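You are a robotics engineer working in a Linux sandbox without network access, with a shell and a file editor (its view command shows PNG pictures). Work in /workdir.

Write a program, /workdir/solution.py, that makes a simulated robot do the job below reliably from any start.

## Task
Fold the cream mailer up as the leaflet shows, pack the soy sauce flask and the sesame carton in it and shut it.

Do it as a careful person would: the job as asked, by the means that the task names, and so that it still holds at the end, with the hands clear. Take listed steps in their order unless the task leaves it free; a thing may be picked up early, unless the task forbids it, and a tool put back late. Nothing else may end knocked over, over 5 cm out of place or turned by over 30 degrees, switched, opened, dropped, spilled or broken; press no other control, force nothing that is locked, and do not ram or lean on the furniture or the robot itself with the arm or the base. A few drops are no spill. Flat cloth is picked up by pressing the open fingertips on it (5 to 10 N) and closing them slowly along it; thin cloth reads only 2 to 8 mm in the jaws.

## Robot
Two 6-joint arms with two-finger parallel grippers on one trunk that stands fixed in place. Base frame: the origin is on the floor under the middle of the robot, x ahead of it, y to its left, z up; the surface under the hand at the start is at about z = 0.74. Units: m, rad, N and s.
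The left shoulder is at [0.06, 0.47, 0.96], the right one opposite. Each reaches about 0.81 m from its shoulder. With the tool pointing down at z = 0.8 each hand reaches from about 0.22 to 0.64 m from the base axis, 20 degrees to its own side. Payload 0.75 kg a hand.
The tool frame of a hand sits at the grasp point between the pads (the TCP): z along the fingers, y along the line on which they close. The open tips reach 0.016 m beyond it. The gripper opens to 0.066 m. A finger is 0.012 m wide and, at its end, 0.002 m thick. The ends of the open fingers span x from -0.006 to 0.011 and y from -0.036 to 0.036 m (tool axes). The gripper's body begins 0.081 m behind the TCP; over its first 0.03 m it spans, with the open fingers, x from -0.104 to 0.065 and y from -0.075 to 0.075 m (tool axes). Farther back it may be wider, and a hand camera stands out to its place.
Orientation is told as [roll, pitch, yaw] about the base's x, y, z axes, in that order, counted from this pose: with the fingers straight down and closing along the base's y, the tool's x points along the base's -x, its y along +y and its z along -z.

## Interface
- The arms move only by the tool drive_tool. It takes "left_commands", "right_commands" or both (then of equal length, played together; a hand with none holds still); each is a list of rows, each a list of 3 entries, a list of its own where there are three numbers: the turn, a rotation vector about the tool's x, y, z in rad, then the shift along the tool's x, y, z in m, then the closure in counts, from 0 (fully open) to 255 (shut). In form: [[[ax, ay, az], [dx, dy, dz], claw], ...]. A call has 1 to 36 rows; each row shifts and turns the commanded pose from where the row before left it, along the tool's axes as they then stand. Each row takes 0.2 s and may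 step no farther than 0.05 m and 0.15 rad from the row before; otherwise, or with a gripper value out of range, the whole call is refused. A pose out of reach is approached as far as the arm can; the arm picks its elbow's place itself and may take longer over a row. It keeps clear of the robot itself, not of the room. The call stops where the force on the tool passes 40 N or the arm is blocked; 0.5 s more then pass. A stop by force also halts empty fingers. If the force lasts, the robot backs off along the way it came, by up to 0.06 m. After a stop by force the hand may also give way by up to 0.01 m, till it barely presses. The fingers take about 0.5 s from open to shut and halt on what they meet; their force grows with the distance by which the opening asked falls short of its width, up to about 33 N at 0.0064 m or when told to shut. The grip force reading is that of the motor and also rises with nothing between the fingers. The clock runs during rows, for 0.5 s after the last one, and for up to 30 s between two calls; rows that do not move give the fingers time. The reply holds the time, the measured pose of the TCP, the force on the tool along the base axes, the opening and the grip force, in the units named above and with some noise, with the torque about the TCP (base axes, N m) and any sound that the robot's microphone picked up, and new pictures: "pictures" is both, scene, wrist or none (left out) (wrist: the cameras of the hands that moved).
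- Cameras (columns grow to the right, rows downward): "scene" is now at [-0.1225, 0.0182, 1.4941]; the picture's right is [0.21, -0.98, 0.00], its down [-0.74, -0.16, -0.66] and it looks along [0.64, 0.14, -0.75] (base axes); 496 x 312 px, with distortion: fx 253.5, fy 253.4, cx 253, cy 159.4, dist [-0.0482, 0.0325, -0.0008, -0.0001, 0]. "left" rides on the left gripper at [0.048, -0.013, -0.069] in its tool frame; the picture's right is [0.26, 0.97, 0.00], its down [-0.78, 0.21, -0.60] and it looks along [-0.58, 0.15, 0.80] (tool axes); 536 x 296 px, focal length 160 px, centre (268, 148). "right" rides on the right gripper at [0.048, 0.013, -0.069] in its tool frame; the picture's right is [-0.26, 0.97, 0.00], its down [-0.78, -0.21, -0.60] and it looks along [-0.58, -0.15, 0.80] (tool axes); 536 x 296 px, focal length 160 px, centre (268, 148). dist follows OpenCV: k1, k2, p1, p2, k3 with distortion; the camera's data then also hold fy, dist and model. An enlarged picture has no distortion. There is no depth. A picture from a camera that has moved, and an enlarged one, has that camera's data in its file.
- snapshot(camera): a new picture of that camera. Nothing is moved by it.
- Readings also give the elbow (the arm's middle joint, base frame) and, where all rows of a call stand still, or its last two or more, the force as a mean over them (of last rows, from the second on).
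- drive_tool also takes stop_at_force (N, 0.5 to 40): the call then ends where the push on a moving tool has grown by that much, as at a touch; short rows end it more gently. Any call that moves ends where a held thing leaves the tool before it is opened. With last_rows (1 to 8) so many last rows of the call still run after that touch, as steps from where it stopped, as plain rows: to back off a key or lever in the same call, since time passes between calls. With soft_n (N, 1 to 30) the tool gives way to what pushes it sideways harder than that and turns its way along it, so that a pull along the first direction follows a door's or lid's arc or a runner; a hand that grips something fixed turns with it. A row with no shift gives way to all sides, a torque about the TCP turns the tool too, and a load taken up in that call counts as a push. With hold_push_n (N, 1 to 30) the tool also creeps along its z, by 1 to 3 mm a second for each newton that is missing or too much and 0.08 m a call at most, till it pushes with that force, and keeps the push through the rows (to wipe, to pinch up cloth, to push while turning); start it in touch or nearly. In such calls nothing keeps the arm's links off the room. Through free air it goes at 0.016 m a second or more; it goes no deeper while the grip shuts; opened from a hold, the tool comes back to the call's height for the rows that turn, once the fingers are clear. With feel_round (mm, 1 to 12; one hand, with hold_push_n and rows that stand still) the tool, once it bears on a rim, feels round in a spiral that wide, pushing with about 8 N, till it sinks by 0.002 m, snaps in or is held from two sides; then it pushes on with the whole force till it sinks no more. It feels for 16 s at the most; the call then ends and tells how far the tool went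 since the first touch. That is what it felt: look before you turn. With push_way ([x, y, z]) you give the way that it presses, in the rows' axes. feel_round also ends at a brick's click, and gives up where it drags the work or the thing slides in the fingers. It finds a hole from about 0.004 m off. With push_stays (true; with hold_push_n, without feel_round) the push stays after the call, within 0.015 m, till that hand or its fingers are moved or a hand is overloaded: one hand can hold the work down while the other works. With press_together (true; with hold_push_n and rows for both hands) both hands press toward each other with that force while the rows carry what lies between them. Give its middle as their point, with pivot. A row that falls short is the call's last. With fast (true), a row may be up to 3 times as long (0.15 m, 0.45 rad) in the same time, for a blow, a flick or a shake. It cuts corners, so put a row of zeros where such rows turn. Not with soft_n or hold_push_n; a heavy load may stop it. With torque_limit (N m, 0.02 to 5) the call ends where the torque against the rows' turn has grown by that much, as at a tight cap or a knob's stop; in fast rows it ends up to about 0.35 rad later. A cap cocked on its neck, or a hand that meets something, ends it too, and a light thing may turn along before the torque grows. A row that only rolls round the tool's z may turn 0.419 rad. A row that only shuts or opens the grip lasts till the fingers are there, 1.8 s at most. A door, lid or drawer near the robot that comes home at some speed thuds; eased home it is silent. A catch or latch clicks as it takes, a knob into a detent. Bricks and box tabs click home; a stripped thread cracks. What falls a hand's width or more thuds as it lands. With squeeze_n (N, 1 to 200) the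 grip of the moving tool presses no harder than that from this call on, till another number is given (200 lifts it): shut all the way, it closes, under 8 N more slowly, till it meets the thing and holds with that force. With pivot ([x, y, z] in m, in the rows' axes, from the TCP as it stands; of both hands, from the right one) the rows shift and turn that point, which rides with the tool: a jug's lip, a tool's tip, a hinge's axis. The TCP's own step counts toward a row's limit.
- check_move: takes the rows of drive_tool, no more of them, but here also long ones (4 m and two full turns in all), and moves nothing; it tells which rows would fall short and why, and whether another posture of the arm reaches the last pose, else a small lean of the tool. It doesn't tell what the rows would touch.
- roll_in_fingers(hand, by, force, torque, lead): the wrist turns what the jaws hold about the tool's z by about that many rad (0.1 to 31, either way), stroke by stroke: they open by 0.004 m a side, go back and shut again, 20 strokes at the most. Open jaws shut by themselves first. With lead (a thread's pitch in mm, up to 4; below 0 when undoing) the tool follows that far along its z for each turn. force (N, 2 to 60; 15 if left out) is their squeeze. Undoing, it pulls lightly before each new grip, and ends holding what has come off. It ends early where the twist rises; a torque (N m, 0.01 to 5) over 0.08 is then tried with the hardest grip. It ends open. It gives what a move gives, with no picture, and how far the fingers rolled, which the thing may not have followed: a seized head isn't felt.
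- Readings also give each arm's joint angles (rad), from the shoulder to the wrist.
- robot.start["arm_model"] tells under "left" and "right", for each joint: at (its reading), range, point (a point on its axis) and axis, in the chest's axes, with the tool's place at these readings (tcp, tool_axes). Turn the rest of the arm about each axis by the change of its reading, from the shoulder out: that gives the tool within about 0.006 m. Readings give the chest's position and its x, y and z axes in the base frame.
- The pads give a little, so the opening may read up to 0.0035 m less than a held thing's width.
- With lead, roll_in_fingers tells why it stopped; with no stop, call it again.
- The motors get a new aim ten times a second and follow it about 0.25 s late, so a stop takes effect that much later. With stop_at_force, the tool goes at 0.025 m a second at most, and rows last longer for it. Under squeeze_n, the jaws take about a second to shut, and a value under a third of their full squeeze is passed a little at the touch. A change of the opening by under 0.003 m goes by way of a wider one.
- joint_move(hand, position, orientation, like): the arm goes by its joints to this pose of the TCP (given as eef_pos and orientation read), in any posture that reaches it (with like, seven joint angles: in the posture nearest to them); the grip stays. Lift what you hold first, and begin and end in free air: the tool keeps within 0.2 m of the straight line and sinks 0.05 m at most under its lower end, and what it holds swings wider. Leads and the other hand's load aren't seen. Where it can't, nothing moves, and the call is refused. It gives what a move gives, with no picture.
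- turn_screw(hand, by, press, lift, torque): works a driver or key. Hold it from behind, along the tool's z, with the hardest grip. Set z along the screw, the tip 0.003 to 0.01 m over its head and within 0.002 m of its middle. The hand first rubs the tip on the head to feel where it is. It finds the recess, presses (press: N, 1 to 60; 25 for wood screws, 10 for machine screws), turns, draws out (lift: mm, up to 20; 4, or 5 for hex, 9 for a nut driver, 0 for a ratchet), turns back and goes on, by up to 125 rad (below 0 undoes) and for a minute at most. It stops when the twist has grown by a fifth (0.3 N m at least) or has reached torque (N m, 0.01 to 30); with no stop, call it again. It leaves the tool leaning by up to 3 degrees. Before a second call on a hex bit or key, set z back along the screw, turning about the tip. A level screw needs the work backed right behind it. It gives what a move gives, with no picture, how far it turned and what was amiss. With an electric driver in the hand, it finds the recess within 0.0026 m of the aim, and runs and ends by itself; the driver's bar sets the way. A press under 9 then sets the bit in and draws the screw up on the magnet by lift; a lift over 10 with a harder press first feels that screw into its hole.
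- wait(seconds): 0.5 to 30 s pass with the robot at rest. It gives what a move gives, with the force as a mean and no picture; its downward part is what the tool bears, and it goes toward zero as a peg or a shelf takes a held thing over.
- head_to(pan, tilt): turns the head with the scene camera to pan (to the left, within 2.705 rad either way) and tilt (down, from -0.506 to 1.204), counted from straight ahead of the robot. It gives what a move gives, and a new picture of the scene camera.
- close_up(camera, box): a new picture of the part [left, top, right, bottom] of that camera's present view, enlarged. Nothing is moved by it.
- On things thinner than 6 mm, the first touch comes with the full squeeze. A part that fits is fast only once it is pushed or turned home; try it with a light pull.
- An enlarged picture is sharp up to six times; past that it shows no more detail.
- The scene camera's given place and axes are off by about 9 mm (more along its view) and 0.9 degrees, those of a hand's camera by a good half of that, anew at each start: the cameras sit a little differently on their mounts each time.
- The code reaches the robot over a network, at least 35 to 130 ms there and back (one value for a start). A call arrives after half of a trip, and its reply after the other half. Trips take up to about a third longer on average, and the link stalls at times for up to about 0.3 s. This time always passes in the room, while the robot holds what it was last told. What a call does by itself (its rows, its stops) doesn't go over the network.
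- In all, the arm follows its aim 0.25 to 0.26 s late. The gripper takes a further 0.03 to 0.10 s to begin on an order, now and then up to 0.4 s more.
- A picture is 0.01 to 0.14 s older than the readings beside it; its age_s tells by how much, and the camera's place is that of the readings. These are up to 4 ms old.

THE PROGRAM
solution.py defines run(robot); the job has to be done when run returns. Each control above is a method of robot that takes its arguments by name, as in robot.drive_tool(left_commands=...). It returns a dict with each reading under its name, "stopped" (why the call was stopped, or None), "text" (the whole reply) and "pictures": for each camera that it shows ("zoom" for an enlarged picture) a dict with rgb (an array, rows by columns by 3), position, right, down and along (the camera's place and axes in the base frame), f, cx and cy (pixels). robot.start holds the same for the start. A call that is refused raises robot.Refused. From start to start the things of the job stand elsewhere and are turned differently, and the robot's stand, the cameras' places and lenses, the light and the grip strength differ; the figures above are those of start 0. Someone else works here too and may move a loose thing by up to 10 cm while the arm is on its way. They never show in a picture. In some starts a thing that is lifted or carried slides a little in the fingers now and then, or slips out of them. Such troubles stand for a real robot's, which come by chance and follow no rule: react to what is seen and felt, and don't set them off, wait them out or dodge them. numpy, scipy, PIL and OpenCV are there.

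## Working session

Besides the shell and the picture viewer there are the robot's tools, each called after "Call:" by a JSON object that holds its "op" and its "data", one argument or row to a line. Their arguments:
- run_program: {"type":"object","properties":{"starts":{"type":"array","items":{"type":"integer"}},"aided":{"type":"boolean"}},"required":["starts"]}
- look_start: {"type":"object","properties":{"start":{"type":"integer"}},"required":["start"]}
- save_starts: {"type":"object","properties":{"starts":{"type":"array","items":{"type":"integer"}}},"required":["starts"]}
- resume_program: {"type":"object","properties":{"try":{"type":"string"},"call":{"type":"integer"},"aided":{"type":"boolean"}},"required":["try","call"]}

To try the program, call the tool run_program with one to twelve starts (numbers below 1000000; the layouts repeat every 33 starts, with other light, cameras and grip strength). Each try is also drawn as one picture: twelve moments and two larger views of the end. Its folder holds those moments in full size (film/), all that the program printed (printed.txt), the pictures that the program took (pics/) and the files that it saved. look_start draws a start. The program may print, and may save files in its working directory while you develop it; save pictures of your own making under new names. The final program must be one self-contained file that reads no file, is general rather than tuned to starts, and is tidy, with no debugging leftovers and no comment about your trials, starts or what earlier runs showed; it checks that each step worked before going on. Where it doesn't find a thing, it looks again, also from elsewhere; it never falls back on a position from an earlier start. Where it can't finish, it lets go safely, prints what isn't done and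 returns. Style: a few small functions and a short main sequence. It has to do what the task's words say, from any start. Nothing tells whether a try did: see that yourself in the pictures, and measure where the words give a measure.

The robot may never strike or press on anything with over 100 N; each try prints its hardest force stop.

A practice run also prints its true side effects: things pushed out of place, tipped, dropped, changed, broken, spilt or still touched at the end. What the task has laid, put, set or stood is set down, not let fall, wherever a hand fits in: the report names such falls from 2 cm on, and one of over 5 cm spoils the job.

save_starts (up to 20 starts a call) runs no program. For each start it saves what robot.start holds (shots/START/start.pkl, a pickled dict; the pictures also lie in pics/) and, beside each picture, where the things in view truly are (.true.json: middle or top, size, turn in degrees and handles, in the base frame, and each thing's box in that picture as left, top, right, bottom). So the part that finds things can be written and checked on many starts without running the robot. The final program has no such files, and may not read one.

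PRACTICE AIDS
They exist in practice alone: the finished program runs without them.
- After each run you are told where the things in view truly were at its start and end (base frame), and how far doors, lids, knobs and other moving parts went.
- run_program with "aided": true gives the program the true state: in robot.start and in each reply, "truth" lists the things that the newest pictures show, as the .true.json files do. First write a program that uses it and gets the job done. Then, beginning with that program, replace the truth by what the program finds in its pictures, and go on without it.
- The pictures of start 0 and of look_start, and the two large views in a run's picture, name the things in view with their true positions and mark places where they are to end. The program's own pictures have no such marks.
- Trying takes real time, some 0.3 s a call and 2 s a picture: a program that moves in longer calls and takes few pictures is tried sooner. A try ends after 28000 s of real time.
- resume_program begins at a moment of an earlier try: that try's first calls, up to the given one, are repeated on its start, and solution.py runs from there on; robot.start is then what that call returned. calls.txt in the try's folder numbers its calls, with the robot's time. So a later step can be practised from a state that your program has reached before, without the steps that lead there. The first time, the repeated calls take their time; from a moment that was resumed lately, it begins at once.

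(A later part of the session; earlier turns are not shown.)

```bash
cd /workdir && cat dev/head.py dev/model.py dev/vision.py
```

```text
import itertools
import re

import cv2
import numpy as np
from scipy.optimize import least_squares
from scipy.spatial.transform import Rotation

TABLE = 0.74
AHEAD, LEFT, UP = np.eye(3)
DOWN = np.diag([-1.0, 1.0, -1.0])
SIDES = {'left': 1, 'right': -1}
ENDS = {'back': 1, 'front': -1}


class Failed(Exception):
    """A step did not work."""


def require(condition, trouble):
    if not condition:
        raise Failed(trouble)


# ---------------------------------------------------------------- geometry

def unit(v):
    v = np.asarray(v, float)
    return v / np.linalg.norm(v)


def turn(rotvec):
    return cv2.Rodrigues(np.asarray(rotvec, float))[0]


def rotvec(R):
    return Rotation.from_matrix(R).as_rotvec()


def rx(a):
    c, s = np.cos(a), np.sin(a)
    return np.array([[1, 0, 0], [0, c, -s], [0, s, c]])


def ry(a):
    c, s = np.cos(a), np.sin(a)
    return np.array([[c, 0, s], [0, 1, 0], [-s, 0, c]])


def rz(a):
    c, s = np.cos(a), np.sin(a)
    return np.array([[c, -s, 0], [s, c, 0], [0, 0, 1]])


def frame(R=np.eye(3), p=(0, 0, 0)):
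    T = np.eye(4)
    T[:3, :3], T[:3, 3] = R, p
    return T


def apply(T, points):
    return np.asarray(points, float) @ T[:3, :3].T + T[:3, 3]


def planar(x, y, heading):
    return frame(rz(heading), (x, y, TABLE))


def heading_of(T):
    return np.arctan2(T[1, 0], T[0, 0])


def levelled(T):
    """The pose set down on the table."""
    return planar(*T[:2, 3], heading_of(T))


def tool(p, along, camera_side):
    """Fingertip pose at p: the fingers point `along`, the hand's camera lies toward `camera_side`."""
    z = unit(along)
    x = unit(camera_side - z * np.dot(camera_side, z))
    return frame(np.column_stack([x, np.cross(z, x), z]), p)


def shifted(T, by):
    return frame(T[:3, :3], T[:3, 3] + by)


def backed(T, distance):
    return shifted(T, -distance * T[:3, 2])


def between(A, B, t):
    R = A[:3, :3] @ turn(t * rotvec(A[:3, :3].T @ B[:3, :3]))
    return frame(R, A[:3, 3] + t * (B[:3, 3] - A[:3, 3]))


def gap(A, B):
    return np.linalg.norm(A[:3, 3] - B[:3, 3]), np.linalg.norm(rotvec(A[:3, :3].T @ B[:3, :3]))


def lean(degrees, toward):
    """A direction that leans this far from straight down, toward the given bearing (degrees)."""
    a, b = np.radians(degrees), np.radians(toward)
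    return np.array([np.sin(a) * np.cos(b), np.sin(a) * np.sin(b), -np.cos(a)])


# ---------------------------------------------------------------- the mailer
# Its frame: origin on the table under the floor's middle, x toward the lid, y to the left, z up.

def mirrored(outline):
    return [(x, -y) for x, y in reversed(outline)]


def whole(half):
    return half + mirrored(half)


def make_panels():
    """name: (parent, a point on the crease, the crease's axis, outline in the flat blank)"""
    ear = [(0.0622, 0.095), (0.0622, 0.145), (0.0664, 0.1494), (0.1074, 0.1494), (0.1216, 0.1246), (0.1234, 0.095)]
    panels = {
        'floor': (None, (0, 0), (1, 0), whole([(-0.059, 0.0982), (0.059, 0.0982)])),
        'front': ('floor', (-0.059, 0), (0, 1),
                  whole([(-0.1146, 0.002), (-0.118, 0.008), (-0.1254, 0.011), (-0.1254, 0.095), (-0.059, 0.095)])),
        'back': ('floor', (0.059, 0), (0, -1), whole([(0.059, 0.095), (0.1259, 0.095)])),
        'lid': ('back', (0.1259, 0), (0, -1), whole([(0.1259, 0.087), (0.2406, 0.087)])),
        'flap': ('lid', (0.2406, 0), (0, -1), whole([(0.2406, 0.0822), (0.2806, 0.0822), (0.2886, 0.0802), (0.295, 0.076),
                                                     (0.2994, 0.0698), (0.3016, 0.0602)])),
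    }
    for side, s in SIDES.items():
        for name, parent, y, outline in (
            ('front ear', 'front', 0.095, [(-x, y) for x, y in reversed(ear)]),
            ('back ear', 'back', 0.095, ear),
            ('outer', 'floor', 0.0982, [(-0.0595, 0.0982), (-0.0603, 0.1653), (0.0603, 0.1653), (0.0595, 0.0982)]),
            ('top', side + ' outer', 0.1653, [(-0.0559, 0.1653), (-0.0558, 0.1722), (0.0558, 0.1722), (0.0559, 0.1653)]),
            ('inner', side + ' top', 0.1722, [(-0.0558, 0.1722), (-0.0532, 0.2362), (0.0532, 0.2362), (0.0558, 0.1722)]),
            ('wing', 'lid', 0.087, [(0.1292, 0.087), (0.1306, 0.0966), (0.134, 0.105), (0.141, 0.1154), (0.151, 0.1256),
                                    (0.1674, 0.138), (0.1776, 0.1446), (0.214, 0.1446), (0.2346, 0.087)]),
        ):
            panels[f'{side} {name}'] = parent, (0, s * y), (s, 0), outline if s > 0 else mirrored(outline)
    return panels


def within(outline, point):
    return cv2.pointPolygonTest(np.float32(outline) * 1000, tuple(1000.0 * np.asarray(point)), False) >= 0


def rectangle(x0, y0, x1, y1):
    return [(x0, y1), (x1, y1), (x1, y0), (x0, y0)]


def around(loop, step=0.006):
    """Points along a clockwise outline, each with its outward normal."""
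    loop = np.array(loop)
    for a, b in zip(loop, np.roll(loop, -1, 0)):
        length = np.linalg.norm(b - a)
        count = int(length / step + 0.3)
        for t in (np.arange(count) + 0.5) / max(count, 1):
            yield a + t * (b - a), np.array([a[1] - b[1], b[0] - a[0]]) / length


def is_card(point):
    return any(within(panel[3], point) for panel in PANELS.values()) and not any(within(slot, point) for slot in SLOTS)


CARD, EAR_ROOT, EAR_TIP = 0.003, 0.095, 0.1494
PANELS = make_panels()
SLOTS = [rectangle(x - 0.0125, y - 0.0026, x + 0.0125, y + 0.0026) for x in (-0.031, 0.031) for y in (-0.0916, 0.0916)]
EDGES = ([(name, *edge) for name, panel in PANELS.items() for edge in around(panel[3])] +
         [('floor', point, -normal) for slot in SLOTS for point, normal in around(slot)])
RIM = [(name, point, normal) for name, point, normal in EDGES if not is_card(point + 0.004 * normal)]


def folded(angles):
    """For each panel, the transform from the flat blank to where it is with the creases at these angles (degrees)."""
    frames = {None: np.eye(4)}
    for name, (parent, point, axis, _) in PANELS.items():
        R, p = turn(np.radians(angles.get(name, 0)) * np.array([*axis, 0])), np.array([*point, CARD / 2])
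        frames[name] = frames[parent] @ frame(R, p - R @ p)
    return frames


# ---------------------------------------------------------------- cameras

class Camera:
    """A picture with the pose and lens that it was taken with."""

    def __init__(self, picture, pose=None):
        self.rgb = picture['rgb']
        self.size = np.array(self.rgb.shape[1::-1])
        self.focal = np.array([picture['f'], picture.get('fy', picture['f'])])
        self.centre = np.array([picture['cx'], picture['cy']])
        self.dist = picture.get('dist')
        axes = np.column_stack([picture['right'], picture['down'], picture['along']])
        self.pose = frame(Rotation.from_matrix(axes).as_matrix(), picture['position']) if pose is None else pose

    def project(self, points, pose=None):
        pose = self.pose if pose is None else pose
        d = (np.asarray(points, float) - pose[:3, 3]) @ pose[:3, :3]
        xy = d[..., :2] / np.maximum(d[..., 2:], 0.01)
        if self.dist is not None:
            r2 = np.minimum((xy ** 2).sum(-1, keepdims=True), 3)
            xy = xy * (1 + self.dist[0] * r2 + self.dist[1] * r2 ** 2)
        return xy * self.focal + self.centre

    def sees(self, pixels, margin=3):
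        return np.all((pixels > margin) & (pixels < self.size - 1 - margin), -1)

    def sample(self, pixels):
        return cv2.remap(self.rgb.astype(np.float32), np.float32(pixels), None, cv2.INTER_LINEAR)


def edge_normals(camera, pose, points, tangents, outward):
    """The pixels of points on edges, and the edges' outward normals in the picture."""
    pixels = camera.project(points, pose)
    along = camera.project(points + 0.001 * tangents, pose) - pixels
    normals = along[:, ::-1] * (-1, 1) / np.maximum(np.linalg.norm(along, axis=1, keepdims=True), 1e-9)
    return pixels, normals * np.sign(((camera.project(points + 0.001 * outward, pose) - pixels) * normals).sum(1, keepdims=True))


def find_edges(camera, pose, points, tangents, outward, reach):
    """Where the card's bright edge lies near each model point: pixels, their normals, and which were found."""
    pixels, normals = edge_normals(camera, pose, points, tangents, outward)
    steps = np.arange(-reach - 3, reach + 3.01, 0.5)
    colours = camera.sample(pixels[:, None] + steps[None, :, None] * normals[:, None])
    drop = cv2.GaussianBlur(colours[:, :-2, 2] - colours[:, 2:, 2], (5, 1), 1.0)
    k, i = drop[:, 5:-5].argmax(1) + 5, np.arange(len(points))
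    before, peak, after = drop[i, k - 1], drop[i, k], drop[i, k + 1]
    offset = steps[k + 1] + 0.5 * np.clip(0.5 * (before - after) / np.minimum(before - 2 * peak + after, -1e-6), -1, 1)
    found = pixels + offset[:, None] * normals
    beyond = colours[i, np.minimum(k + 7, len(steps) - 1)].max(1)
    return found, normals, (peak > 10) & (beyond > 45) & camera.sees(found)


def flat_rim(T):
    """The flat blank's edge points, their tangents and outward normals, for the mailer pose T."""
    points = apply(T, [(*p, CARD) for _, p, _ in RIM])
    outward = np.array([(*n, 0) for _, _, n in RIM]) @ T[:3, :3].T
    return points, np.cross(UP, outward), outward


def fit_rim(cameras, model, x, spread, reaches):
    """Adjust the parameters x so that the model's edges lie on those in the pictures.

    model(x) gives, for each picture, the camera's pose and the edge points, tangents and normals.
    Returns x and, for each picture, how many points fit."""
    origin = np.array(x, float)
    for reach in reaches:
        found = [find_edges(c, *m, reach) for c, m in zip(cameras, model(x))]

        def misses(x):
            return [((c.project(m[1][ok], m[0]) - pixels[ok]) * normals[ok]).sum(1)
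                    for c, m, (pixels, normals, ok) in zip(cameras, model(x), found)]

        def costs(x):
            miss = np.concatenate(misses(x)) / (reach / 5)
            return np.r_[np.sign(miss) * np.sqrt(np.log1p(miss ** 2)), (x - origin) / spread]

        x = least_squares(costs, x, x_scale=spread, max_nfev=8).x
    return x, [int((np.abs(m) < 0.8).sum()) for m in misses(x)]


def nudged(pose, x):
    return frame(turn(x[3:6]) @ pose[:3, :3], pose[:3, 3] + x[:3])


def locate_camera(camera, mailer):
    """The pose of a hand camera that sees the flat blank, and how many edge points fit it."""
    rim, best = flat_rim(mailer), (0, camera.pose)
    for guess in np.r_[np.zeros((1, 3)), 0.06 * np.eye(3), -0.06 * np.eye(3)]:
        x, (count,) = fit_rim([camera], lambda x: [(nudged(camera.pose, x), *rim)], np.r_[0, 0, 0, guess],
                              np.array([0.01] * 3 + [0.04] * 3), (20, 12, 8, 5, 3, 2))
        if count > best[0]:
            best = count, nudged(camera.pose, x)
    return best
```

```bash
cd /workdir && cat dev/track.py dev/goods.py dev/calib.py
```

```text
# ---------------------------------------------------------------- following the mailer as it is folded

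def make_layout():
    """The flat blank as a map, a cell a millimetre: the number of the panel there, or 0."""
    layout = np.zeros((800, 800), np.uint8)
    for number, outline in [*enumerate((panel[3] for panel in PANELS.values()), 1), *((0, slot) for slot in SLOTS)]:
        cv2.fillPoly(layout, [np.int32(np.round(16 * (1000 * np.array(outline)[:, ::-1] + 400)))], number, shift=4)
    return layout


LAYOUT = make_layout()


def first_hits(eye, points, frames):
    """Along the ray from the eye through each point: where card is first met (1 at the point), and how well that face is lit."""
    depth, light = np.full(len(points), np.inf), np.full(len(points), -1.0)
    for number, name in enumerate(PANELS, 1):
        origin, ends = (apply(np.linalg.inv(frames[name]), p) for p in (eye, points))
        t = (CARD * (origin[2] > 0) - origin[2]) / (ends[:, 2] - origin[2])
        cells = np.clip(np.round(1000 * (origin + t[:, None] * (ends - origin)) + 400), 0, 799).astype(int)
        nearer = (LAYOUT[cells[:, 0], cells[:, 1]] == number) & (t > 0) & (t < depth)
        depth[nearer], light[nearer] = t[nearer], np.sign(origin[2]) * frames[name][2, 2]
    return depth, light


class Outline:
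    """The edges that a camera sees on the mailer in about this state, each with its brighter side inward."""

    def __init__(self, camera, M, angles):
        frames, eye = folded(angles), apply(np.linalg.inv(M), camera.pose[:3, 3])
        self.panels, flat, normals = (np.array(column) for column in zip(*EDGES))
        facing = {name: apply(np.linalg.inv(T), eye) for name, T in frames.items()}
        sight = np.array([facing[name] for name in self.panels])
        self.points, self.normals = np.c_[flat, CARD * (sight[:, 2] > 0)], np.c_[normals, np.zeros(len(flat))]
        points, _, outward = self.at(np.eye(4), angles)
        (depth, inside), (beyond, outside) = (first_hits(eye, points + d * outward, frames) for d in (-0.002, 0.003))
        slant = ((sight - self.points) * self.normals).sum(1)
        darker = outside > inside
        keep = ((np.abs(depth - 1) < 0.002) & (np.abs(inside - outside) > 0.45) & (np.abs(sight[:, 2]) > 0.2 * np.abs(slant)) &
                (beyond > np.where(darker, 1.02, 0.995)) & ((inside > 0.4) | (points[:, 2] > 0.01)))
        self.points[darker & (slant > 0), 2] = CARD - self.points[darker & (slant > 0), 2]
        self.points += 0.001 * self.normals * np.char.endswith(self.panels, 'top')[:, None]
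        self.normals[darker] *= -1
        self.panels, self.points, self.normals = self.panels[keep], self.points[keep], self.normals[keep]

    def at(self, M, angles):
        """The points, their tangents and outward normals."""
        frames = folded(angles)
        T = M @ np.array([frames[name] for name in self.panels])
        points, tangents, outward = (np.einsum('nij,nj->ni', T[:, :3, :3], v) for v in (self.points, np.cross(UP, self.normals), self.normals))
        return points + T[:, :3, 3], tangents, outward


class Contrast:
    """The edges in a picture, blurred for a search in steps of this size near this point. Its darkest `floor` percent count as plain."""

    def __init__(self, camera, point, step, floor=0):
        self.camera, self.step = camera, step
        span = step * camera.focal[0] / np.linalg.norm(point - camera.pose[:3, 3])
        blue = camera.rgb[..., 2].astype(np.float32)
        blue = np.log(np.maximum(blue, np.percentile(blue, floor)) + 15)
        slopes = np.dstack(np.gradient(cv2.GaussianBlur(blue, (0, 0), 0.6 * span))[::-1])
        self.slopes = slopes / (np.linalg.norm(slopes, axis=2, keepdims=True) + 0.07 / span)

    def match(self, edges, shifts=np.zeros((1, 3))):
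        """How well each edge point is borne out (-1 to 1), for each of the shifts."""
        pixels = np.float32(self.camera.project(edges[0] + shifts[:, None]))
        return -(cv2.remap(self.slopes, pixels, None, cv2.INTER_LINEAR) * edge_normals(self.camera, self.camera.pose, *edges)[1]).sum(2)

    def search(self, edges_at, pose, reach, sweep, radius):
        """The best match on a grid around the pose, for a thing of this radius, and the pose there."""
        grid = np.arange(-round(reach / self.step), round(reach / self.step) + 1) * self.step
        shifts = np.array([(x, y, 0) for x in grid for y in grid])
        found = []
        for angle in np.linspace(-sweep, sweep, 2 * int(radius * sweep / self.step) + 1):
            T = pose @ frame(rz(angle))
            scores = self.match(edges_at(T), shifts).mean(1)
            found.append((scores.max(), shifted(T, shifts[scores.argmax()])))
        return max(found, key=lambda match: match[0])


def fit_mailer(camera, M, angles, loose, held):
    """Adjust the pose and the loose creases to the picture. Returns them and the share of edge points that fit."""
    def state(x):
        return nudged(M, x), {**angles, **dict(zip(loose, x[6:]))}

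    x, height = np.r_[np.zeros(6), [angles[name] for name in loose]], M[2, 3]
    give = 1 if held else 0.01
    spread = np.r_[0.002, 0.002, 0.001 * give, 0.01 * give, 0.01 * give, 0.02, [2.0] * len(loose)]
    for reaches in ((8, 5), (4, 3, 2)):
        outline = Outline(camera, *state(x))
        x, (count,) = fit_rim([camera], lambda x: [(camera.pose, *outline.at(*state(x)))], x, spread, reaches)
    M, angles = state(x)
    pixels, normals = edge_normals(camera, camera.pose, *outline.at(M, angles))
    clear = camera.sees(pixels) & (camera.sample(np.stack([pixels - 2 * normals, pixels + 2 * normals], 1))[..., 0].min(1) > 45)
    return frame(rz(heading_of(M)), (*M[:2, 3], height)), angles, count / max(clear.sum(), 60)


def scan_crease(contrast, M, angles, name):
    """The angle of one crease that best explains the picture."""
    def score(angle):
        state = {**angles, name: angle}
        return (contrast.match(Outline(contrast.camera, M, state).at(M, state)) - 0.2).sum() + 3 * (angle == angles[name])

    step = 2.5 if name in ('back', 'lid') else 5
    return max([angles[name], *np.arange(-10, 116, step)], key=score)


class Mailer:
    """What is known of the mailer: its pose, and the angles of the creases that have been bent."""

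    def __init__(self, rig, pose):
        self.rig, self.pose, self.angles, self.locked = rig, pose, {}, set()

    def __getitem__(self, crease):
        return self.angles.get(crease, 0)

    def expect(self, angles=(), pose=None, lock=False):
        """Take note of what a step should have brought about. Locked creases are no longer measured."""
        self.angles.update(angles)
        self.locked.update(angles if lock else ())
        self.pose = self.pose if pose is None else pose

    def picture(self, margin):
        corners = [(x, y, z) for x in (-0.1 - margin, 0.1 + margin) for y in (-0.2 - margin, 0.2 + margin) for z in (0, 0.2)]
        return self.rig.zoom(apply(self.pose, corners), 0)

    def locate(self, camera, reach, sweep, step, doubtful, held):
        angles = {**dict.fromkeys(doubtful, 0), **self.angles}
        contrast, outline = Contrast(camera, self.pose[:3, 3], step, 35), Outline(camera, self.pose, angles)
        _, pose = contrast.search(lambda T: outline.at(T, angles), self.pose, reach, sweep, 0.12)
        for name in doubtful:
            angles[name] = scan_crease(contrast, pose, angles, name)
        return fit_mailer(camera, pose, angles, [name for name in angles if name not in self.locked], held)

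    def look(self, *doubtful, held=False):
        """Find the mailer anew, first near its last place and then farther off. The doubtful creases may stand at any angle."""
        for _ in range(3):
            pose, angles, share = self.locate(self.picture(0), 0.021, 0.13, 0.003, doubtful, held)
            if share > 0.55:
                self.pose, self.angles = pose, angles
                return pose
            self.pose, self.angles, _ = self.locate(self.picture(0.1), 0.13, 0.6, 0.006, doubtful, held)
        raise Failed('the mailer was lost from sight')

# ---------------------------------------------------------------- finding the goods

BOARD = 0.008
AREA, AREA_SIZE, CELL = np.array([0.17, -0.55]), (0.58, 0.85), 0.003


def colour_map(camera, height):
    """The table from above: its brightness and its log green/red and blue/green, each against the wood's."""
    view, seen = top_view(camera, AREA, AREA_SIZE, CELL, TABLE + height)
    logs = np.log(view + 4)
    colours = np.dstack([logs[..., 0], np.diff(logs)])
    wooden = seen & (colours[..., 1] < -0.09) & (colours[..., 2] < -0.2)
    return (colours - np.median(colours[wooden], 0)).transpose(2, 0, 1)


def find_board(rig):
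    """The corners of the yellow board."""
    bright, green, blue = colour_map(rig.view(), BOARD)
    yellow = cv2.morphologyEx(np.uint8((bright > -0.5) & (green > 0.025) & (blue < -0.08)), cv2.MORPH_OPEN, np.ones((3, 3)))
    count, labels, stats, _ = cv2.connectedComponentsWithStats(cv2.dilate(yellow, np.ones((15, 15))))
    require(count > 1, 'the board was not found')
    cells = np.argwhere(yellow & (labels == 1 + stats[1:, cv2.CC_STAT_AREA].argmax()))
    return AREA + CELL * cv2.boxPoints(cv2.minAreaRect(np.float32(cells)))


class Item:
    """A flat thing with a white label and a patch of strong colour. Its frame: origin under its middle, x along it."""

    def __init__(self, name, outline, label, height, coloured, off_middle, unlike_card):
        self.name, self.height, self.coloured, self.off_middle, self.unlike_card = name, height, coloured, off_middle, unlike_card
        self.outline, self.label = ([np.c_[v, np.zeros(len(v))] for v in zip(*around(loop, 0.005))] for loop in (outline, label))

    def edges(self, camera, T):
        """Its edge points as the camera sees them, with their tangents and their normals toward the darker side."""
        points, normals = self.outline
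        far = ((apply(np.linalg.inv(T), camera.pose[:3, 3]) - points) * normals).sum(1) < 0
        points = np.r_[points + np.outer(np.where(far, self.height - 0.002, 0.002), UP), self.label[0] + self.height * UP]
        normals = np.r_[-normals, self.label[1]] @ T[:3, :3].T
        return apply(T, points), np.cross(UP, normals), normals

    def match(self, camera, pose, reach, sweep):
        """How well it matches the picture (0 to 1) at its best pose near the given one, and that pose."""
        for step in (0.003, 0.001):
            score, pose = Contrast(camera, pose[:3, 3], step).search(lambda T: self.edges(camera, T), pose, reach, sweep, 0.05)
            reach, sweep = 0.004, 0.1
        return score, pose

    def spots(self, camera):
        """The three places where its colour shows most."""
        patches = cv2.GaussianBlur(np.float32(self.coloured(*colour_map(camera, BOARD + self.height))), (0, 0), 0.008 / CELL)
        for _ in range(3):
            row, column = np.unravel_index(patches.argmax(), patches.shape)
            cv2.circle(patches, (int(column), int(row)), int(0.06 / CELL), 0, -1)
            yield shifted(planar(*(AREA + CELL * np.array([row, column])), 0), BOARD * UP)

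    def find(self, rig):
        """Its pose on the board or on the table. Where the scene camera does not show it, the right hand's camera looks from above."""
        board = find_board(rig)
        for place in (None, (0.36, -0.28), (0.45, -0.15), (0.33, -0.1)):
            if place:
                rig.jump(rig.right, tool((*place, 0.95), lean(27, 60), UP))
            wide = rig.hand_view(rig.right) if place else rig.view()
            for spot in self.spots(wide):
                camera = wide if place else rig.zoom(apply(spot, [(-0.09, 0, 0), (0.09, 0, 0)]))
                score, pose = self.match(camera, spot, self.off_middle, np.pi)
                if not within(board, pose[:2, 3]):
                    score, pose = self.match(camera, levelled(pose), 0.015, 0.1)
                if score > 0.33:
                    return pose
        raise Failed(f'the {self.name} was not found')


def red(bright, green, blue):
    return (bright > -0.7) & (green < -0.3) & (blue > -0.2)


def orange(bright, green, blue):
    return (bright > -0.3) & (green < -0.04) & (blue < -0.17)


def dark(bright, green, blue):
    return bright < -0.8


FLASK = Item('soy sauce flask', whole([(-0.0595, 0.024), (0.03, 0.024), (0.03, 0.008), (0.0595, 0.01)]),
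             rectangle(-0.048, -0.0185, 0.016, 0.0185), 0.022, red, 0.063, dark)
CARTON = Item('sesame carton', rectangle(-0.0425, -0.026, 0.0425, 0.026),
              [(-0.0095 + 0.018 * np.cos(a), -0.018 * np.sin(a)) for a in np.arange(20) * np.pi / 10], 0.02, orange, 0.045, orange)

# ---------------------------------------------------------------- finding the blank, calibrating

def top_view(camera, corner, size, pixel, height):
    """The picture laid out on a level plane: rows run along x, columns along y, from `corner`."""
    x, y = np.meshgrid(*(c + np.arange(0, s, pixel) for c, s in zip(corner, size)), indexing='ij')
    pixels = camera.project(np.dstack([x, y, np.full_like(x, height)]))
    return camera.sample(pixels), camera.sees(pixels, 0)


def search_blank(camera, pixel=0.004, radius=0.34):
    """The flat blank's best rough pose in a wide picture."""
    corner = np.array([-0.2, -0.8])
    view, seen = top_view(camera, corner, (1.3, 1.7), pixel, TABLE + CARD)
    bright = np.log(np.maximum(view[..., 2], 0.45 * np.percentile(view[seen][:, 2], 97)))
    best = -np.inf, None
    for heading in np.radians(np.arange(-90, 91, 2)):
        points, _, outward = flat_rim(planar(radius, radius, heading))
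        kernel = np.zeros((int(2 * radius / pixel),) * 2, np.float32)
        for sign in (1, -1):
            np.add.at(kernel, tuple(np.round((points - sign * 0.006 * outward)[:, :2] / pixel).astype(int).T), sign)
        score = cv2.matchTemplate(np.float32(bright), kernel, cv2.TM_CCORR)
        if score.max() > best[0]:
            best = score.max(), planar(*(corner + radius + pixel * np.array(np.unravel_index(score.argmax(), score.shape))), heading)
    return best[1]


def find_blank(rig):
    """Aim the head at the blank and find its pose. It then serves to correct the scene camera's tilt and height."""
    for glance in (None, (0.4, 0.1), (0.4, 0.4), (0.4, -0.2)):
        if glance:
            rig.turn_head(np.array([*glance, TABLE]))
        rig.turn_head(search_blank(rig.view())[:3, 3] - 0.1 * LEFT)
        wide = rig.scene
        M = search_blank(wide)
        x, _ = fit_rim([wide], lambda x: [(wide.pose, *flat_rim(planar(*x)))], np.r_[M[:2, 3], heading_of(M)],
                       np.array([0.01, 0.01, 0.03]), (5, 3, 2))
        M, rim = planar(*x), flat_rim(planar(*x))
        x, (count,) = fit_rim([rig.zoom(rim[0])], lambda x: [(nudged(wide.pose, x), *rim)], np.zeros(6),
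                              np.array([0.01] * 3 + [0.02] * 3), (8, 5, 3, 2))
        if count > 0.5 * len(RIM):
            wide.pose = nudged(wide.pose, x)
            return M
    raise Failed('the flat mailer was not found')


def viewpoints(arm, M):
    """Varied poses from which the hand's camera sees the blank."""
    centre = M[:3, 3]
    toward = unit((centre - arm.shoulder) * (1, 1, 0))
    across = np.cross(UP, toward)
    for pitch, sway, roll, height in ((0.1, 0, 0, 0.10), (0.2, 0.5, -1.2, 0.07), (0.0, -0.5, 1.2, 0.07), (0.5, 0.45, 1.5, 0.07),
                                      (0.5, -0.45, -1.5, 0.07), (-0.2, 0, 0.7, 0.13), (0.35, 0, -0.5, 0.06)):
        along = unit(np.tan(pitch) * toward + np.tan(sway) * across - UP)
        poses = [tool(centre + height * UP + out * toward, along, rz(roll) @ -toward) for out in np.arange(0.04, -0.4, -0.01)]
        yield from [T for T in poses if arm.postures(shifted(T, 0.03 * toward))][:1]


def calibrate(rig, box, arm):
    """Find the arm's joint zeros and its camera's seat from pictures of the flat blank."""
    M, views = box.look(), []
    for T in list(viewpoints(arm, M)):
        rig.jump(arm, T)
        camera = rig.hand_view(arm)
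        count, pose = locate_camera(camera, M)
        if count > 60:
            views.append((arm.q, pose))
    park(rig, arm)
    require(len(views) >= 4, f'the {arm.name} hand does not see the mailer')
    require(gap(M, box.look())[0] < 0.002, 'the mailer was moved')
    spread = np.r_[np.radians([1.5, 1, 1, 4, 2, 4]), [0.01] * 3, [0.004] * 3, [0.01] * 3]

    def costs(errors):
        misses = [np.linalg.inv(pose) @ arm.camera_at(q, errors) for q, pose in views]
        return np.concatenate([np.r_[m[:3, 3] / 0.0006, rotvec(m[:3, :3]) / 0.003] for m in misses] + [errors / spread])

    fit = least_squares(costs, np.zeros(15), x_scale=spread, loss='soft_l1')
    require(np.median(np.abs(fit.fun)) < 1.5, f'the {arm.name} hand\'s pictures do not agree')
    arm.errors = fit.x
    arm.aim = arm.pose
```

```bash
cd /workdir && cat dev/arm.py dev/plan.py dev/main.py
```

```text
# ---------------------------------------------------------------- arms

TIP = 0.016
WRIST_TO_TIP = 0.1997 + TIP
UPPER, UPPER_BEND, FOREARM = np.hypot(0.3, 0.05955), np.arctan2(0.05955, 0.3), 0.3
FLANGE = np.array([[0, 0, 1], [0, 1, 0], [-1, 0, 0.0]])
LOW = np.array([-3.0, -1.78, 0.06, -3.0, -1.80, -3.0])
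HIGH = np.array([3.0, 1.19, 3.07, 3.0, 2.16, 3.0])
FRICTION = np.radians([0.1, 0.8, 0.5, 0.25, 0.2, 0.3])
SAG = np.radians([0.0, 0.15, 0.11, 0.7, 0.7, 0.0])
OPEN, SHUT = 0.066, 0.0
HAND = np.array([*itertools.product((-0.028, 0.028), (-0.075, 0.075), (-0.097, -0.125)),
                 *itertools.product((-0.104,), (-0.024, 0.024), (-0.1, -0.15)),
                 *itertools.product((0.065,), (-0.03, 0.03), (-0.083, -0.115))])
PLATFORM = np.array([0.19, 0.84])       # the robot's body reaches this far ahead and this high


def forward(shoulder, q):
    """Fingertip pose, elbow and wrist for the joint angles q."""
    R1 = rz(q[0]) @ ry(q[1])
    R2 = R1 @ ry(q[2] - np.pi / 2)
    elbow = shoulder + R1 @ (0.05955, 0, 0.3)
    wrist = elbow + R2[:, 0] * FOREARM
    R = R2 @ rx(q[3]) @ ry(q[4]) @ rx(q[5]) @ FLANGE
    return frame(R, wrist + R[:, 2] * WRIST_TO_TIP), elbow, wrist


def inverse(shoulder, T):
    """The postures that give the fingertip pose T, joint limits aside."""
    d = T[:3, 3] - T[:3, 2] * WRIST_TO_TIP - shoulder
    span = np.linalg.norm(d)
    if span > UPPER + FOREARM - 0.004:
        return []
    q0 = np.arctan2(d[1], d[0])
    lift = np.arctan2(d[2], np.hypot(d[0], d[1])) + np.arccos((UPPER ** 2 + span ** 2 - FOREARM ** 2) / (2 * UPPER * span))
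    bend = np.pi - np.arccos((UPPER ** 2 + FOREARM ** 2 - span ** 2) / (2 * UPPER * FOREARM))
    q1 = np.pi / 2 - lift - UPPER_BEND
    q2 = bend - lift + np.pi / 2 - q1
    M = (rz(q0) @ ry(q1 + q2 - np.pi / 2)).T @ T[:3, :3] @ FLANGE.T
    pitch = np.arccos(np.clip(M[0, 0], -1, 1))
    return [np.array([q0, q1, q2, np.arctan2(s * M[1, 0], -s * M[2, 0]), s * pitch, np.arctan2(s * M[0, 1], s * M[0, 2])])
            for s in (1, -1)]


def gravity(q, press=0.0):
    """The torque on each joint from the arm's weight, and from pressing down with the fingertips."""
    T, elbow, wrist = forward(np.zeros(3), q)
    across, along = rz(q[0])[:, 1], unit(wrist - elbow)
    load = -press / 9.81
    hand = 0.81 * (T[:3, :3] @ (-0.018, 0, 0.095)) + load * (T[:3, 3] - wrist)
    fore = 0.73 * 0.185 * along + (0.81 + load) * (wrist - elbow) + hand
    upper = (0.79 * 0.65 + 1.54 + load) * elbow + fore
    pitch_axis = turn(along * q[3]) @ across
    return -9.81 * np.array([0] + [axis @ np.cross(m, UP) for axis, m in
                                   ((across, upper), (across, fore), (along, hand), (pitch_axis, hand))] + [0])


class Arm:
    """One arm with its calibration, its last readings and its standing command."""

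    def __init__(self, name, reading):
        self.name, self.side = name, SIDES[name]
        self.shoulder = np.array([0.06, 0.47 * self.side, 0.96])
        self.signs = np.array([-self.side, 1, 1, -self.side, 1, -self.side])
        self.errors = np.zeros(15)      # joint zeros, shoulder shift, camera shift, camera turn
        self.opening, self.press, self.bias = OPEN, 0.0, 0.0
        self.rest = None                # while it bears something: the pose in which that is set down
        self.read(reading)
        T = forward(self.shoulder, self.q)[0]
        self.mount = np.linalg.inv(T) @ Camera(reading['pictures'][name]).pose
        self.command = self.q.copy()
        self.lead = np.zeros(6)
        self.aim = self.pose

    def read(self, reading):
        self.q = np.delete(reading[self.name + '_joint angles'], 2) * self.signs
        tcp = frame(Rotation.from_euler('xyz', reading[self.name + '_orientation']).as_matrix() @ DOWN, reading[self.name + '_eef_pos'])
        exact = inverse(self.shoulder, shifted(tcp, tcp[:3, 2] * TIP))
        if exact and abs(self.q[4]) > 0.15:
            self.q = min(exact, key=lambda q: np.abs(q - self.q).max())
        self.width = reading[self.name + '_grip_width']

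    def pose_at(self, q, errors=None):
        errors = self.errors if errors is None else errors
        return forward(self.shoulder + errors[6:9], q + errors[:6])[0]

    def camera_at(self, q, errors=None):
        errors = self.errors if errors is None else errors
        return self.pose_at(q, errors) @ self.mount @ frame(turn(errors[12:]), errors[9:12])

    @property
    def pose(self):
        return self.pose_at(self.q)

    def postures(self, T):
        """The readings, within the joints' limits, at which the fingertips are truly at T."""
        found = [q - self.errors[:6] for q in inverse(self.shoulder + self.errors[6:9], T)]
        return [q for q in found if np.all(q > LOW) and np.all(q < HIGH)]

    def posture(self, T):
        found = [q for q in self.postures(T) if q[4] > 0]
        require(found, f'the {self.name} arm cannot reach {T[:3, 3].round(3)}')
        return found[0]

    def ease(self, T):
        """How far T is from the end of the arm's reach and the robot's body (in dm), and from the joints' limits and a straight wrist (in rad)."""
        room = 10 * (apply(T, HAND)[:, ::2] - PLATFORM).max(1).min()
        reach = 10 * (UPPER + FOREARM - 0.005 - np.linalg.norm(T[:3, 3] - T[:3, 2] * WRIST_TO_TIP - self.shoulder - self.errors[6:9]))
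        postures = [q - self.errors[:6] for q in inverse(self.shoulder + self.errors[6:9], T)[:1]]
        return min([room, reach] + [min(*(q - LOW), *(HIGH - q), q[4] - 0.15) for q in postures])

    def tcp(self, q):
        T = forward(self.shoulder, q)[0]
        return shifted(T, -TIP * T[:3, 2])

    def line(self, pose=None, opening=None, press=None):
        """The way from the present aim to a new one, as a function of 0..1. Wide turns follow the joints."""
        A, v, a = self.aim, self.opening, self.press
        B, w, b = (old if new is None else new for old, new in zip((A, v, a), (pose, opening, press)))
        first = self.posture(A)
        last = self.posture(B)

        def point(t):
            T = between(A, B, t)
            if gap(A, B)[1] > 0.6:
                T[:3, :3] = self.pose_at(first + t * (last - first))[:3, :3]
            return T, v + t * (w - v), a + t * (b - a)
        return point

    def target(self, T, opening, press):
        """The command that takes the fingertips on to T, leading each joint by its friction and its load."""
        last, q = self.posture(self.aim), self.posture(T)
        require(np.abs(q - last).max() < 1.5, f'the {self.name} wrist would have to flip')
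        free = np.array([1, not press, not press, 1, 1, 1])
        self.lead = np.clip(self.lead + 4 * free * (q - last), -FRICTION, FRICTION)
        self.aim, self.opening, self.press = T, opening, press
        return q + self.lead - SAG * gravity(q, press) + (self.bias, 0, 0, 0, 0, 0), opening

    def row(self, command, opening):
        step = np.linalg.inv(self.tcp(self.command)) @ self.tcp(command)
        self.command = command
        return [rotvec(step[:3, :3]).tolist(), step[:3, 3].tolist(), round(255 * (1 - opening / OPEN))]


def at(pose=None, opening=None, press=None):
    """A way point; what is left out stays as it is."""
    return pose, opening, press


PINCH, PINCHED = [at(opening=SHUT), at(), at()], 0.0012


class Rig:
    """Both arms and the cameras."""

    def __init__(self, robot):
        self.robot = robot
        self.left, self.right = Arm('left', robot.start), Arm('right', robot.start)
        self.arms = (self.left, self.right)
        self.scene = Camera(robot.start['pictures']['scene'])
        self.clicks = 0

    def note(self, reply):
        self.clicks += ' '.join(re.findall('heard:.*', reply['text'])).count('click')
        for arm in self.arms:
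            arm.read(reply)
        return reply

    def wait(self, seconds):
        self.note(self.robot.wait(seconds=seconds))

    def view(self):
        """A new picture of the scene camera."""
        return Camera(self.robot.snapshot(camera='scene')['pictures']['scene'], self.scene.pose)

    def hand_view(self, arm):
        return Camera(self.robot.snapshot(camera=arm.name)['pictures'][arm.name], arm.camera_at(arm.q))

    def zoom(self, points, margin=4):
        """An enlarged picture of the points, by the scene camera."""
        wide, pixels = self.scene, self.scene.project(points)
        low, high = pixels.min(0) - margin, pixels.max(0) + margin
        size = np.minimum(wide.size * max(((high - low) / wide.size).max(), 1 / 6), wide.size)
        low = np.clip((low + high - size) / 2, 0, wide.size - size)
        return Camera(self.robot.close_up(camera='scene', box=np.r_[low, low + size].astype(int).tolist())['pictures']['zoom'], wide.pose)

    def turn_head(self, point):
        d = point - self.scene.pose[:3, 3]
        reply = self.robot.head_to(pan=float(np.arctan2(d[1], d[0])), tilt=float(min(np.arctan2(-d[2], np.hypot(d[0], d[1])), 1.2)))
        self.scene = Camera(reply['pictures']['scene'])

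    def jump(self, arm, T):
        """Go by the joints, through free air."""
        require(arm.postures(T), f'the {arm.name} arm cannot reach {T[:3, 3].round(3)}')
        q = max(arm.postures(T), key=lambda q: q[4])
        arm.lead = FRICTION * np.sign(q - arm.q)
        command = q + arm.lead - SAG * gravity(q)
        tcp = arm.tcp(command)
        reply = self.note(self.robot.joint_move(hand=arm.name, position=tcp[:3, 3].tolist(),
                                                orientation=Rotation.from_matrix(tcp[:3, :3] @ DOWN).as_euler('xyz').tolist(),
                                                like=np.insert(command * arm.signs, 2, 0).tolist()))
        arm.command, arm.aim = command, T
        if reply['stopped']:
            self.slacken()
            raise Failed('a move was stopped: ' + reply['stopped'])

    def slacken(self):
        """Any stop leaves both arms commanded to where they are."""
        for arm in self.arms:
            arm.command = arm.q - SAG * gravity(arm.q)

    def play(self, targets):
        """Send the arms' commands. Where it stops merely because a grip has run empty, the move is taken up again."""
        while any(targets.values()):
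            rows = {arm.name + '_commands': [arm.row(*t) for t in some[:36]] for arm, some in targets.items()}
            reply = self.note(self.robot.drive_tool(**rows))
            stopped = ' '.join(re.findall('.*out of reach.*', reply['text'])) or reply['stopped']
            if not stopped:
                targets = {arm: some[36:] for arm, some in targets.items()}
                continue
            count, row = max(map(len, targets.values())), re.search(r'row (\d+)', stopped)
            targets = {arm: targets.get(arm, [(arm.command, arm.opening)] * count)[int(row[1]) - 1 if row else 0:] for arm in self.arms}
            self.slacken()
            for arm, some in targets.items():
                command, opening = some[0]
                some[:0] = [(arm.command + t * (command - arm.command), opening) for t in (1 / 3, 2 / 3)]
            if 'left the tool' not in stopped:
                for arm, some in targets.items():
                    arm.opening, arm.press = some[0][1], 0.0
                raise Failed('a move was stopped: ' + stopped)

    def move(self, paths, step=0.025):
        """Take each arm through its way points, in step with the other."""
        rows = {arm: [] for arm in paths}
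        for leg in range(max(len(path) for path in paths.values())):
            lines, count = {}, 1
            for arm, path in paths.items():
                point = path[leg] if leg < len(path) else at()
                lines[arm] = arm.line(*point) if isinstance(point, tuple) else arm.line(point)
                samples = [lines[arm](t) for t in np.linspace(0, 1, 7)]
                for (A, _, a), (B, _, b) in zip(samples, samples[1:]):
                    count = max(count, int(np.ceil(6 * np.max(np.r_[gap(A, B), abs(b - a)] / (step, 0.125, 8.1)))))
            for arm, line in lines.items():
                rows[arm] += [arm.target(*line(t)) for t in np.arange(1, count + 1) / count]
        self.play(rows)

    def insist(self, arm, path):
        """Push through the way points one by one, making up for the soft waist joint's give."""
        for point in path:
            self.move({arm: [point]})
            arm.bias += np.clip(1.2 * (arm.posture(arm.aim)[0] - arm.q[0]), -0.03, 0.03)
            arm.bias = np.clip(arm.bias, -0.075, 0.075)

    def touch(self, arm, T, way=()):
        """Set the fingertips down gently at T. Returns how far from T they came to rest."""
        self.move({arm: [*way] + [shifted(T, height * UP) for height in (0.016, 0.007, 0.003, 0.001)] + [at(T, press=2)]})
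        offset = arm.pose[:3, 3] - T[:3, 3]
        arm.aim = shifted(T, offset)
        return offset


def park(rig, arm):
    rig.jump(arm, tool((0.30, 0.45 * arm.side, 1.0), -UP, -AHEAD))


def withdraw(arm, opening):
    """The way points on which a hand lets go and leaves the work."""
    return [at(opening=opening, press=0), at(), backed(arm.aim, 0.075), shifted(arm.aim, (-0.02, 0.2 * arm.side, 0.13))]


def let_go(rig):
    """From any state: set down what is borne, open the hands and take them away."""
    for arm in rig.arms:
        arm.aim, arm.bias = arm.pose, 0.0
    for arm in sorted(rig.arms, key=lambda arm: arm.rest is not None):
        if arm.rest is not None:
            try_move(rig, arm, [shifted(arm.rest, (arm.aim[2, 3] - arm.rest[2, 3]) * UP), arm.rest])
            arm.rest = None
        for point in withdraw(arm, min(arm.width + 0.025, OPEN)):
            try_move(rig, arm, [point])
        park(rig, arm)


def try_move(rig, arm, path):
    try:
        rig.move({arm: path})
    except (Failed, rig.robot.Refused):
        arm.aim = arm.pose

# ---------------------------------------------------------------- where to work

# What the mailer covers as it is folded: strips that reach so far to the front, the back and the right.
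BOX = [(-0.06, 0.06, 0.11)]
WALLS_UP = [(-0.065, 0.065, 0.24)]
HALF_FLAT = WALLS_UP + [(-0.125, 0, 0.15)]
FLAT = HALF_FLAT + [(0, 0.22, 0.15), (0, 0.3, 0.085)]


class Room:
    """The part of the table known to be free: as near and as far as the blank lay, and beside the board with the goods."""

    def __init__(self, blank, board):
        self.near, self.far = apply(blank, [(-0.145, 0, 0), (0.32, 0, 0)])[:, 0]
        self.board = np.array([(*point, TABLE) for point, _ in around(board, 0.01)])

    def beside_board(self, M, strips):
        x, y, _ = apply(np.linalg.inv(M), self.board).T
        return min(np.max([front - x, x - back, -right - y], 0).min() for front, back, right in strips)

    def clearance(self, M, strips):
        ends = M[0, 3] + M[0, 0] * np.array(strips)[:, :2]
        return min(self.beside_board(M, strips), ends.min() - self.near, self.far - ends.max())


class Stage:
    """A part of the job: the poses on the mailer that the arms must reach, what the mailer covers, and where it is best done."""

    def __init__(self, room, needs, strips, best=None):
        self.room, self.needs, self.strips = room, needs, strips
        self.place = best and self.better(planar(*best))

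    def ease(self, M):
        return min(arm.ease(M @ T) for arm, T in self.needs)

    def cost(self, M):
        return 10 * max(0.2 - self.ease(M), 0) ** 2 + 150 * max(0.02 - self.room.clearance(M, self.strips), 0) ** 2

    def better(self, M, pivot=(0, 0, 0), freedom=(1, 1, 1)):
        """A pose near M that is in easy reach and clear, come to by shifts (x, y) and a turn about the pivot, as far as these are free."""
        def moved(x):
            return M @ frame(rz(3 * x[2]), (x[0], x[1], 0) + pivot - rz(3 * x[2]) @ pivot)

        best, pivot = np.zeros(3), np.array(pivot)
        for step, count in ((0.03, 3), (0.015, 1), (0.008, 1), (0.004, 1)):
            grid = itertools.product(*(range(-count * free, count * free + 1) for free in freedom))
            best = min((best + step * np.array(d) for d in grid), key=lambda x: self.cost(moved(x)) + np.linalg.norm(x * (1, 1, 0.9)))
        return moved(best)

    def approach(self, M, t):
        """The pose at t (0 to 1) on the way from M to this stage's place, which swerves round the board."""
        poses = [shifted(between(M, self.place, t), y * LEFT) for y in np.linspace(0, 0.16 * t * (1 - t), 12)]
        return next((T for T in poses if self.room.beside_board(T, self.strips) > 0.018), poses[-1])


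def swing_needs(arm, end, walls):
    return [(arm, ear_grip(end, wall)) for wall in walls]


def ear_needs(arm, end):
    return ([(arm, straddle(ENDS[end] * 0.09, EAR_TIP, 0.05, tilt)) for tilt in (0, 54)] +
            [(arm, shifted(ear_grip(end, 0), (0, 0.045, z))) for z in (0, 0.05)] + swing_needs(arm, end, (0, 30)))


def side_needs(arm, height):
    ears = [shifted(ear_push(arm.name, end, 80, angle), height * UP) for end in ENDS for angle in (-28, 70, 155)]
    rolls = [roll_grip(np.eye(4), arm.name, *angles)[0] for angles in ((34, 14), (91, 50), (89, 145))]
    return [(arm, T) for T in ears + rolls + [wall_grip(np.eye(4), arm.name, 0.04, 0.02)[0]]]


def plan_stages(rig, box):
    L, R, here = *rig.arms, np.eye(4)
    room = Room(box.pose, find_board(rig))
    left = (swing_needs(L, 'front', (80, 120, 165)) + side_needs(L, 0) + [(L, panel_grip(outer, 0, 20)) for outer in (10, 90)] +
            [(R, tilted(here, tilt) @ lid_grip('right', wall, -12)) for tilt, wall in ((0, 76), (TILT, 90), (0, 104))] + [(R, PANEL_HOLD)])
    rest = ([(R, shifted(seat(z) @ ITEM_GRIP, -0.018 * AHEAD)) for z in (0.014, 0.1)] + [(R, BOX_PIN)] +
            [(arm, wing_grip(here, arm.name, angle)[0]) for arm in rig.arms for angle in (-35, 175)] +
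            [(L, flap_grip(angle)) for angle in (0, 130)] + [(L, tuck_grip(here, *angles)[0]) for angles in ((-4, 45), (51, 112), (92, 90, -5))])
    return (Stage(room, ear_needs(L, 'back'), FLAT),
            Stage(room, swing_needs(L, 'back', (80, 120, 165)) + ear_needs(L, 'front'), HALF_FLAT, (0.43, 0.18, -0.26)),
            Stage(room, left, WALLS_UP, (0.39, 0.18, -0.23)),
            Stage(room, side_needs(R, LIFT) + rest, BOX, (0.355, 0.115, 0.23)),
            Stage(room, rest, BOX))

# ---------------------------------------------------------------- the job

def attempt(rig, box, step, *details, tries=3):
    """Do a step. Where it fails, let go and begin it again from a fresh look."""
    for remaining in reversed(range(tries)):
        try:
            return step(rig, box, *details)
        except (Failed, rig.robot.Refused) as trouble:
            print(f'{step.__name__}: {trouble}')
            let_go(rig)
            if not remaining:
                raise


def run(robot):
    rig = Rig(robot)
    to_do = ['folding the mailer', 'packing the flask', 'packing the carton', 'shutting the mailer']
    try:
        for arm in rig.arms:
            park(rig, arm)
        box = Mailer(rig, find_blank(rig))
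        for arm in rig.arms:
            attempt(rig, box, calibrate, arm)
        back, front, left, right, rest = attempt(rig, box, plan_stages)
        attempt(rig, box, raise_wall, 'back', back, front)
        attempt(rig, box, raise_wall, 'front', front, left)
        attempt(rig, box, fold_left_ears, left)
        attempt(rig, box, raise_left_side)
        attempt(rig, box, roll_left_side)
        attempt(rig, box, roll_right_side, right.place)
        to_do.pop(0)
        attempt(rig, box, pack, rest, FLASK, CARD, 0.011, tries=5)
        to_do.pop(0)
        attempt(rig, box, pack, rest, CARTON, CARD + FLASK.height, 0.007, tries=5)
        to_do.pop(0)
        attempt(rig, box, fold_wings_and_flap, rest)
        attempt(rig, box, shut_lid)
    except (Failed, robot.Refused) as trouble:
        print(f'Not done: {", ".join(to_do)} ({trouble}).')
```

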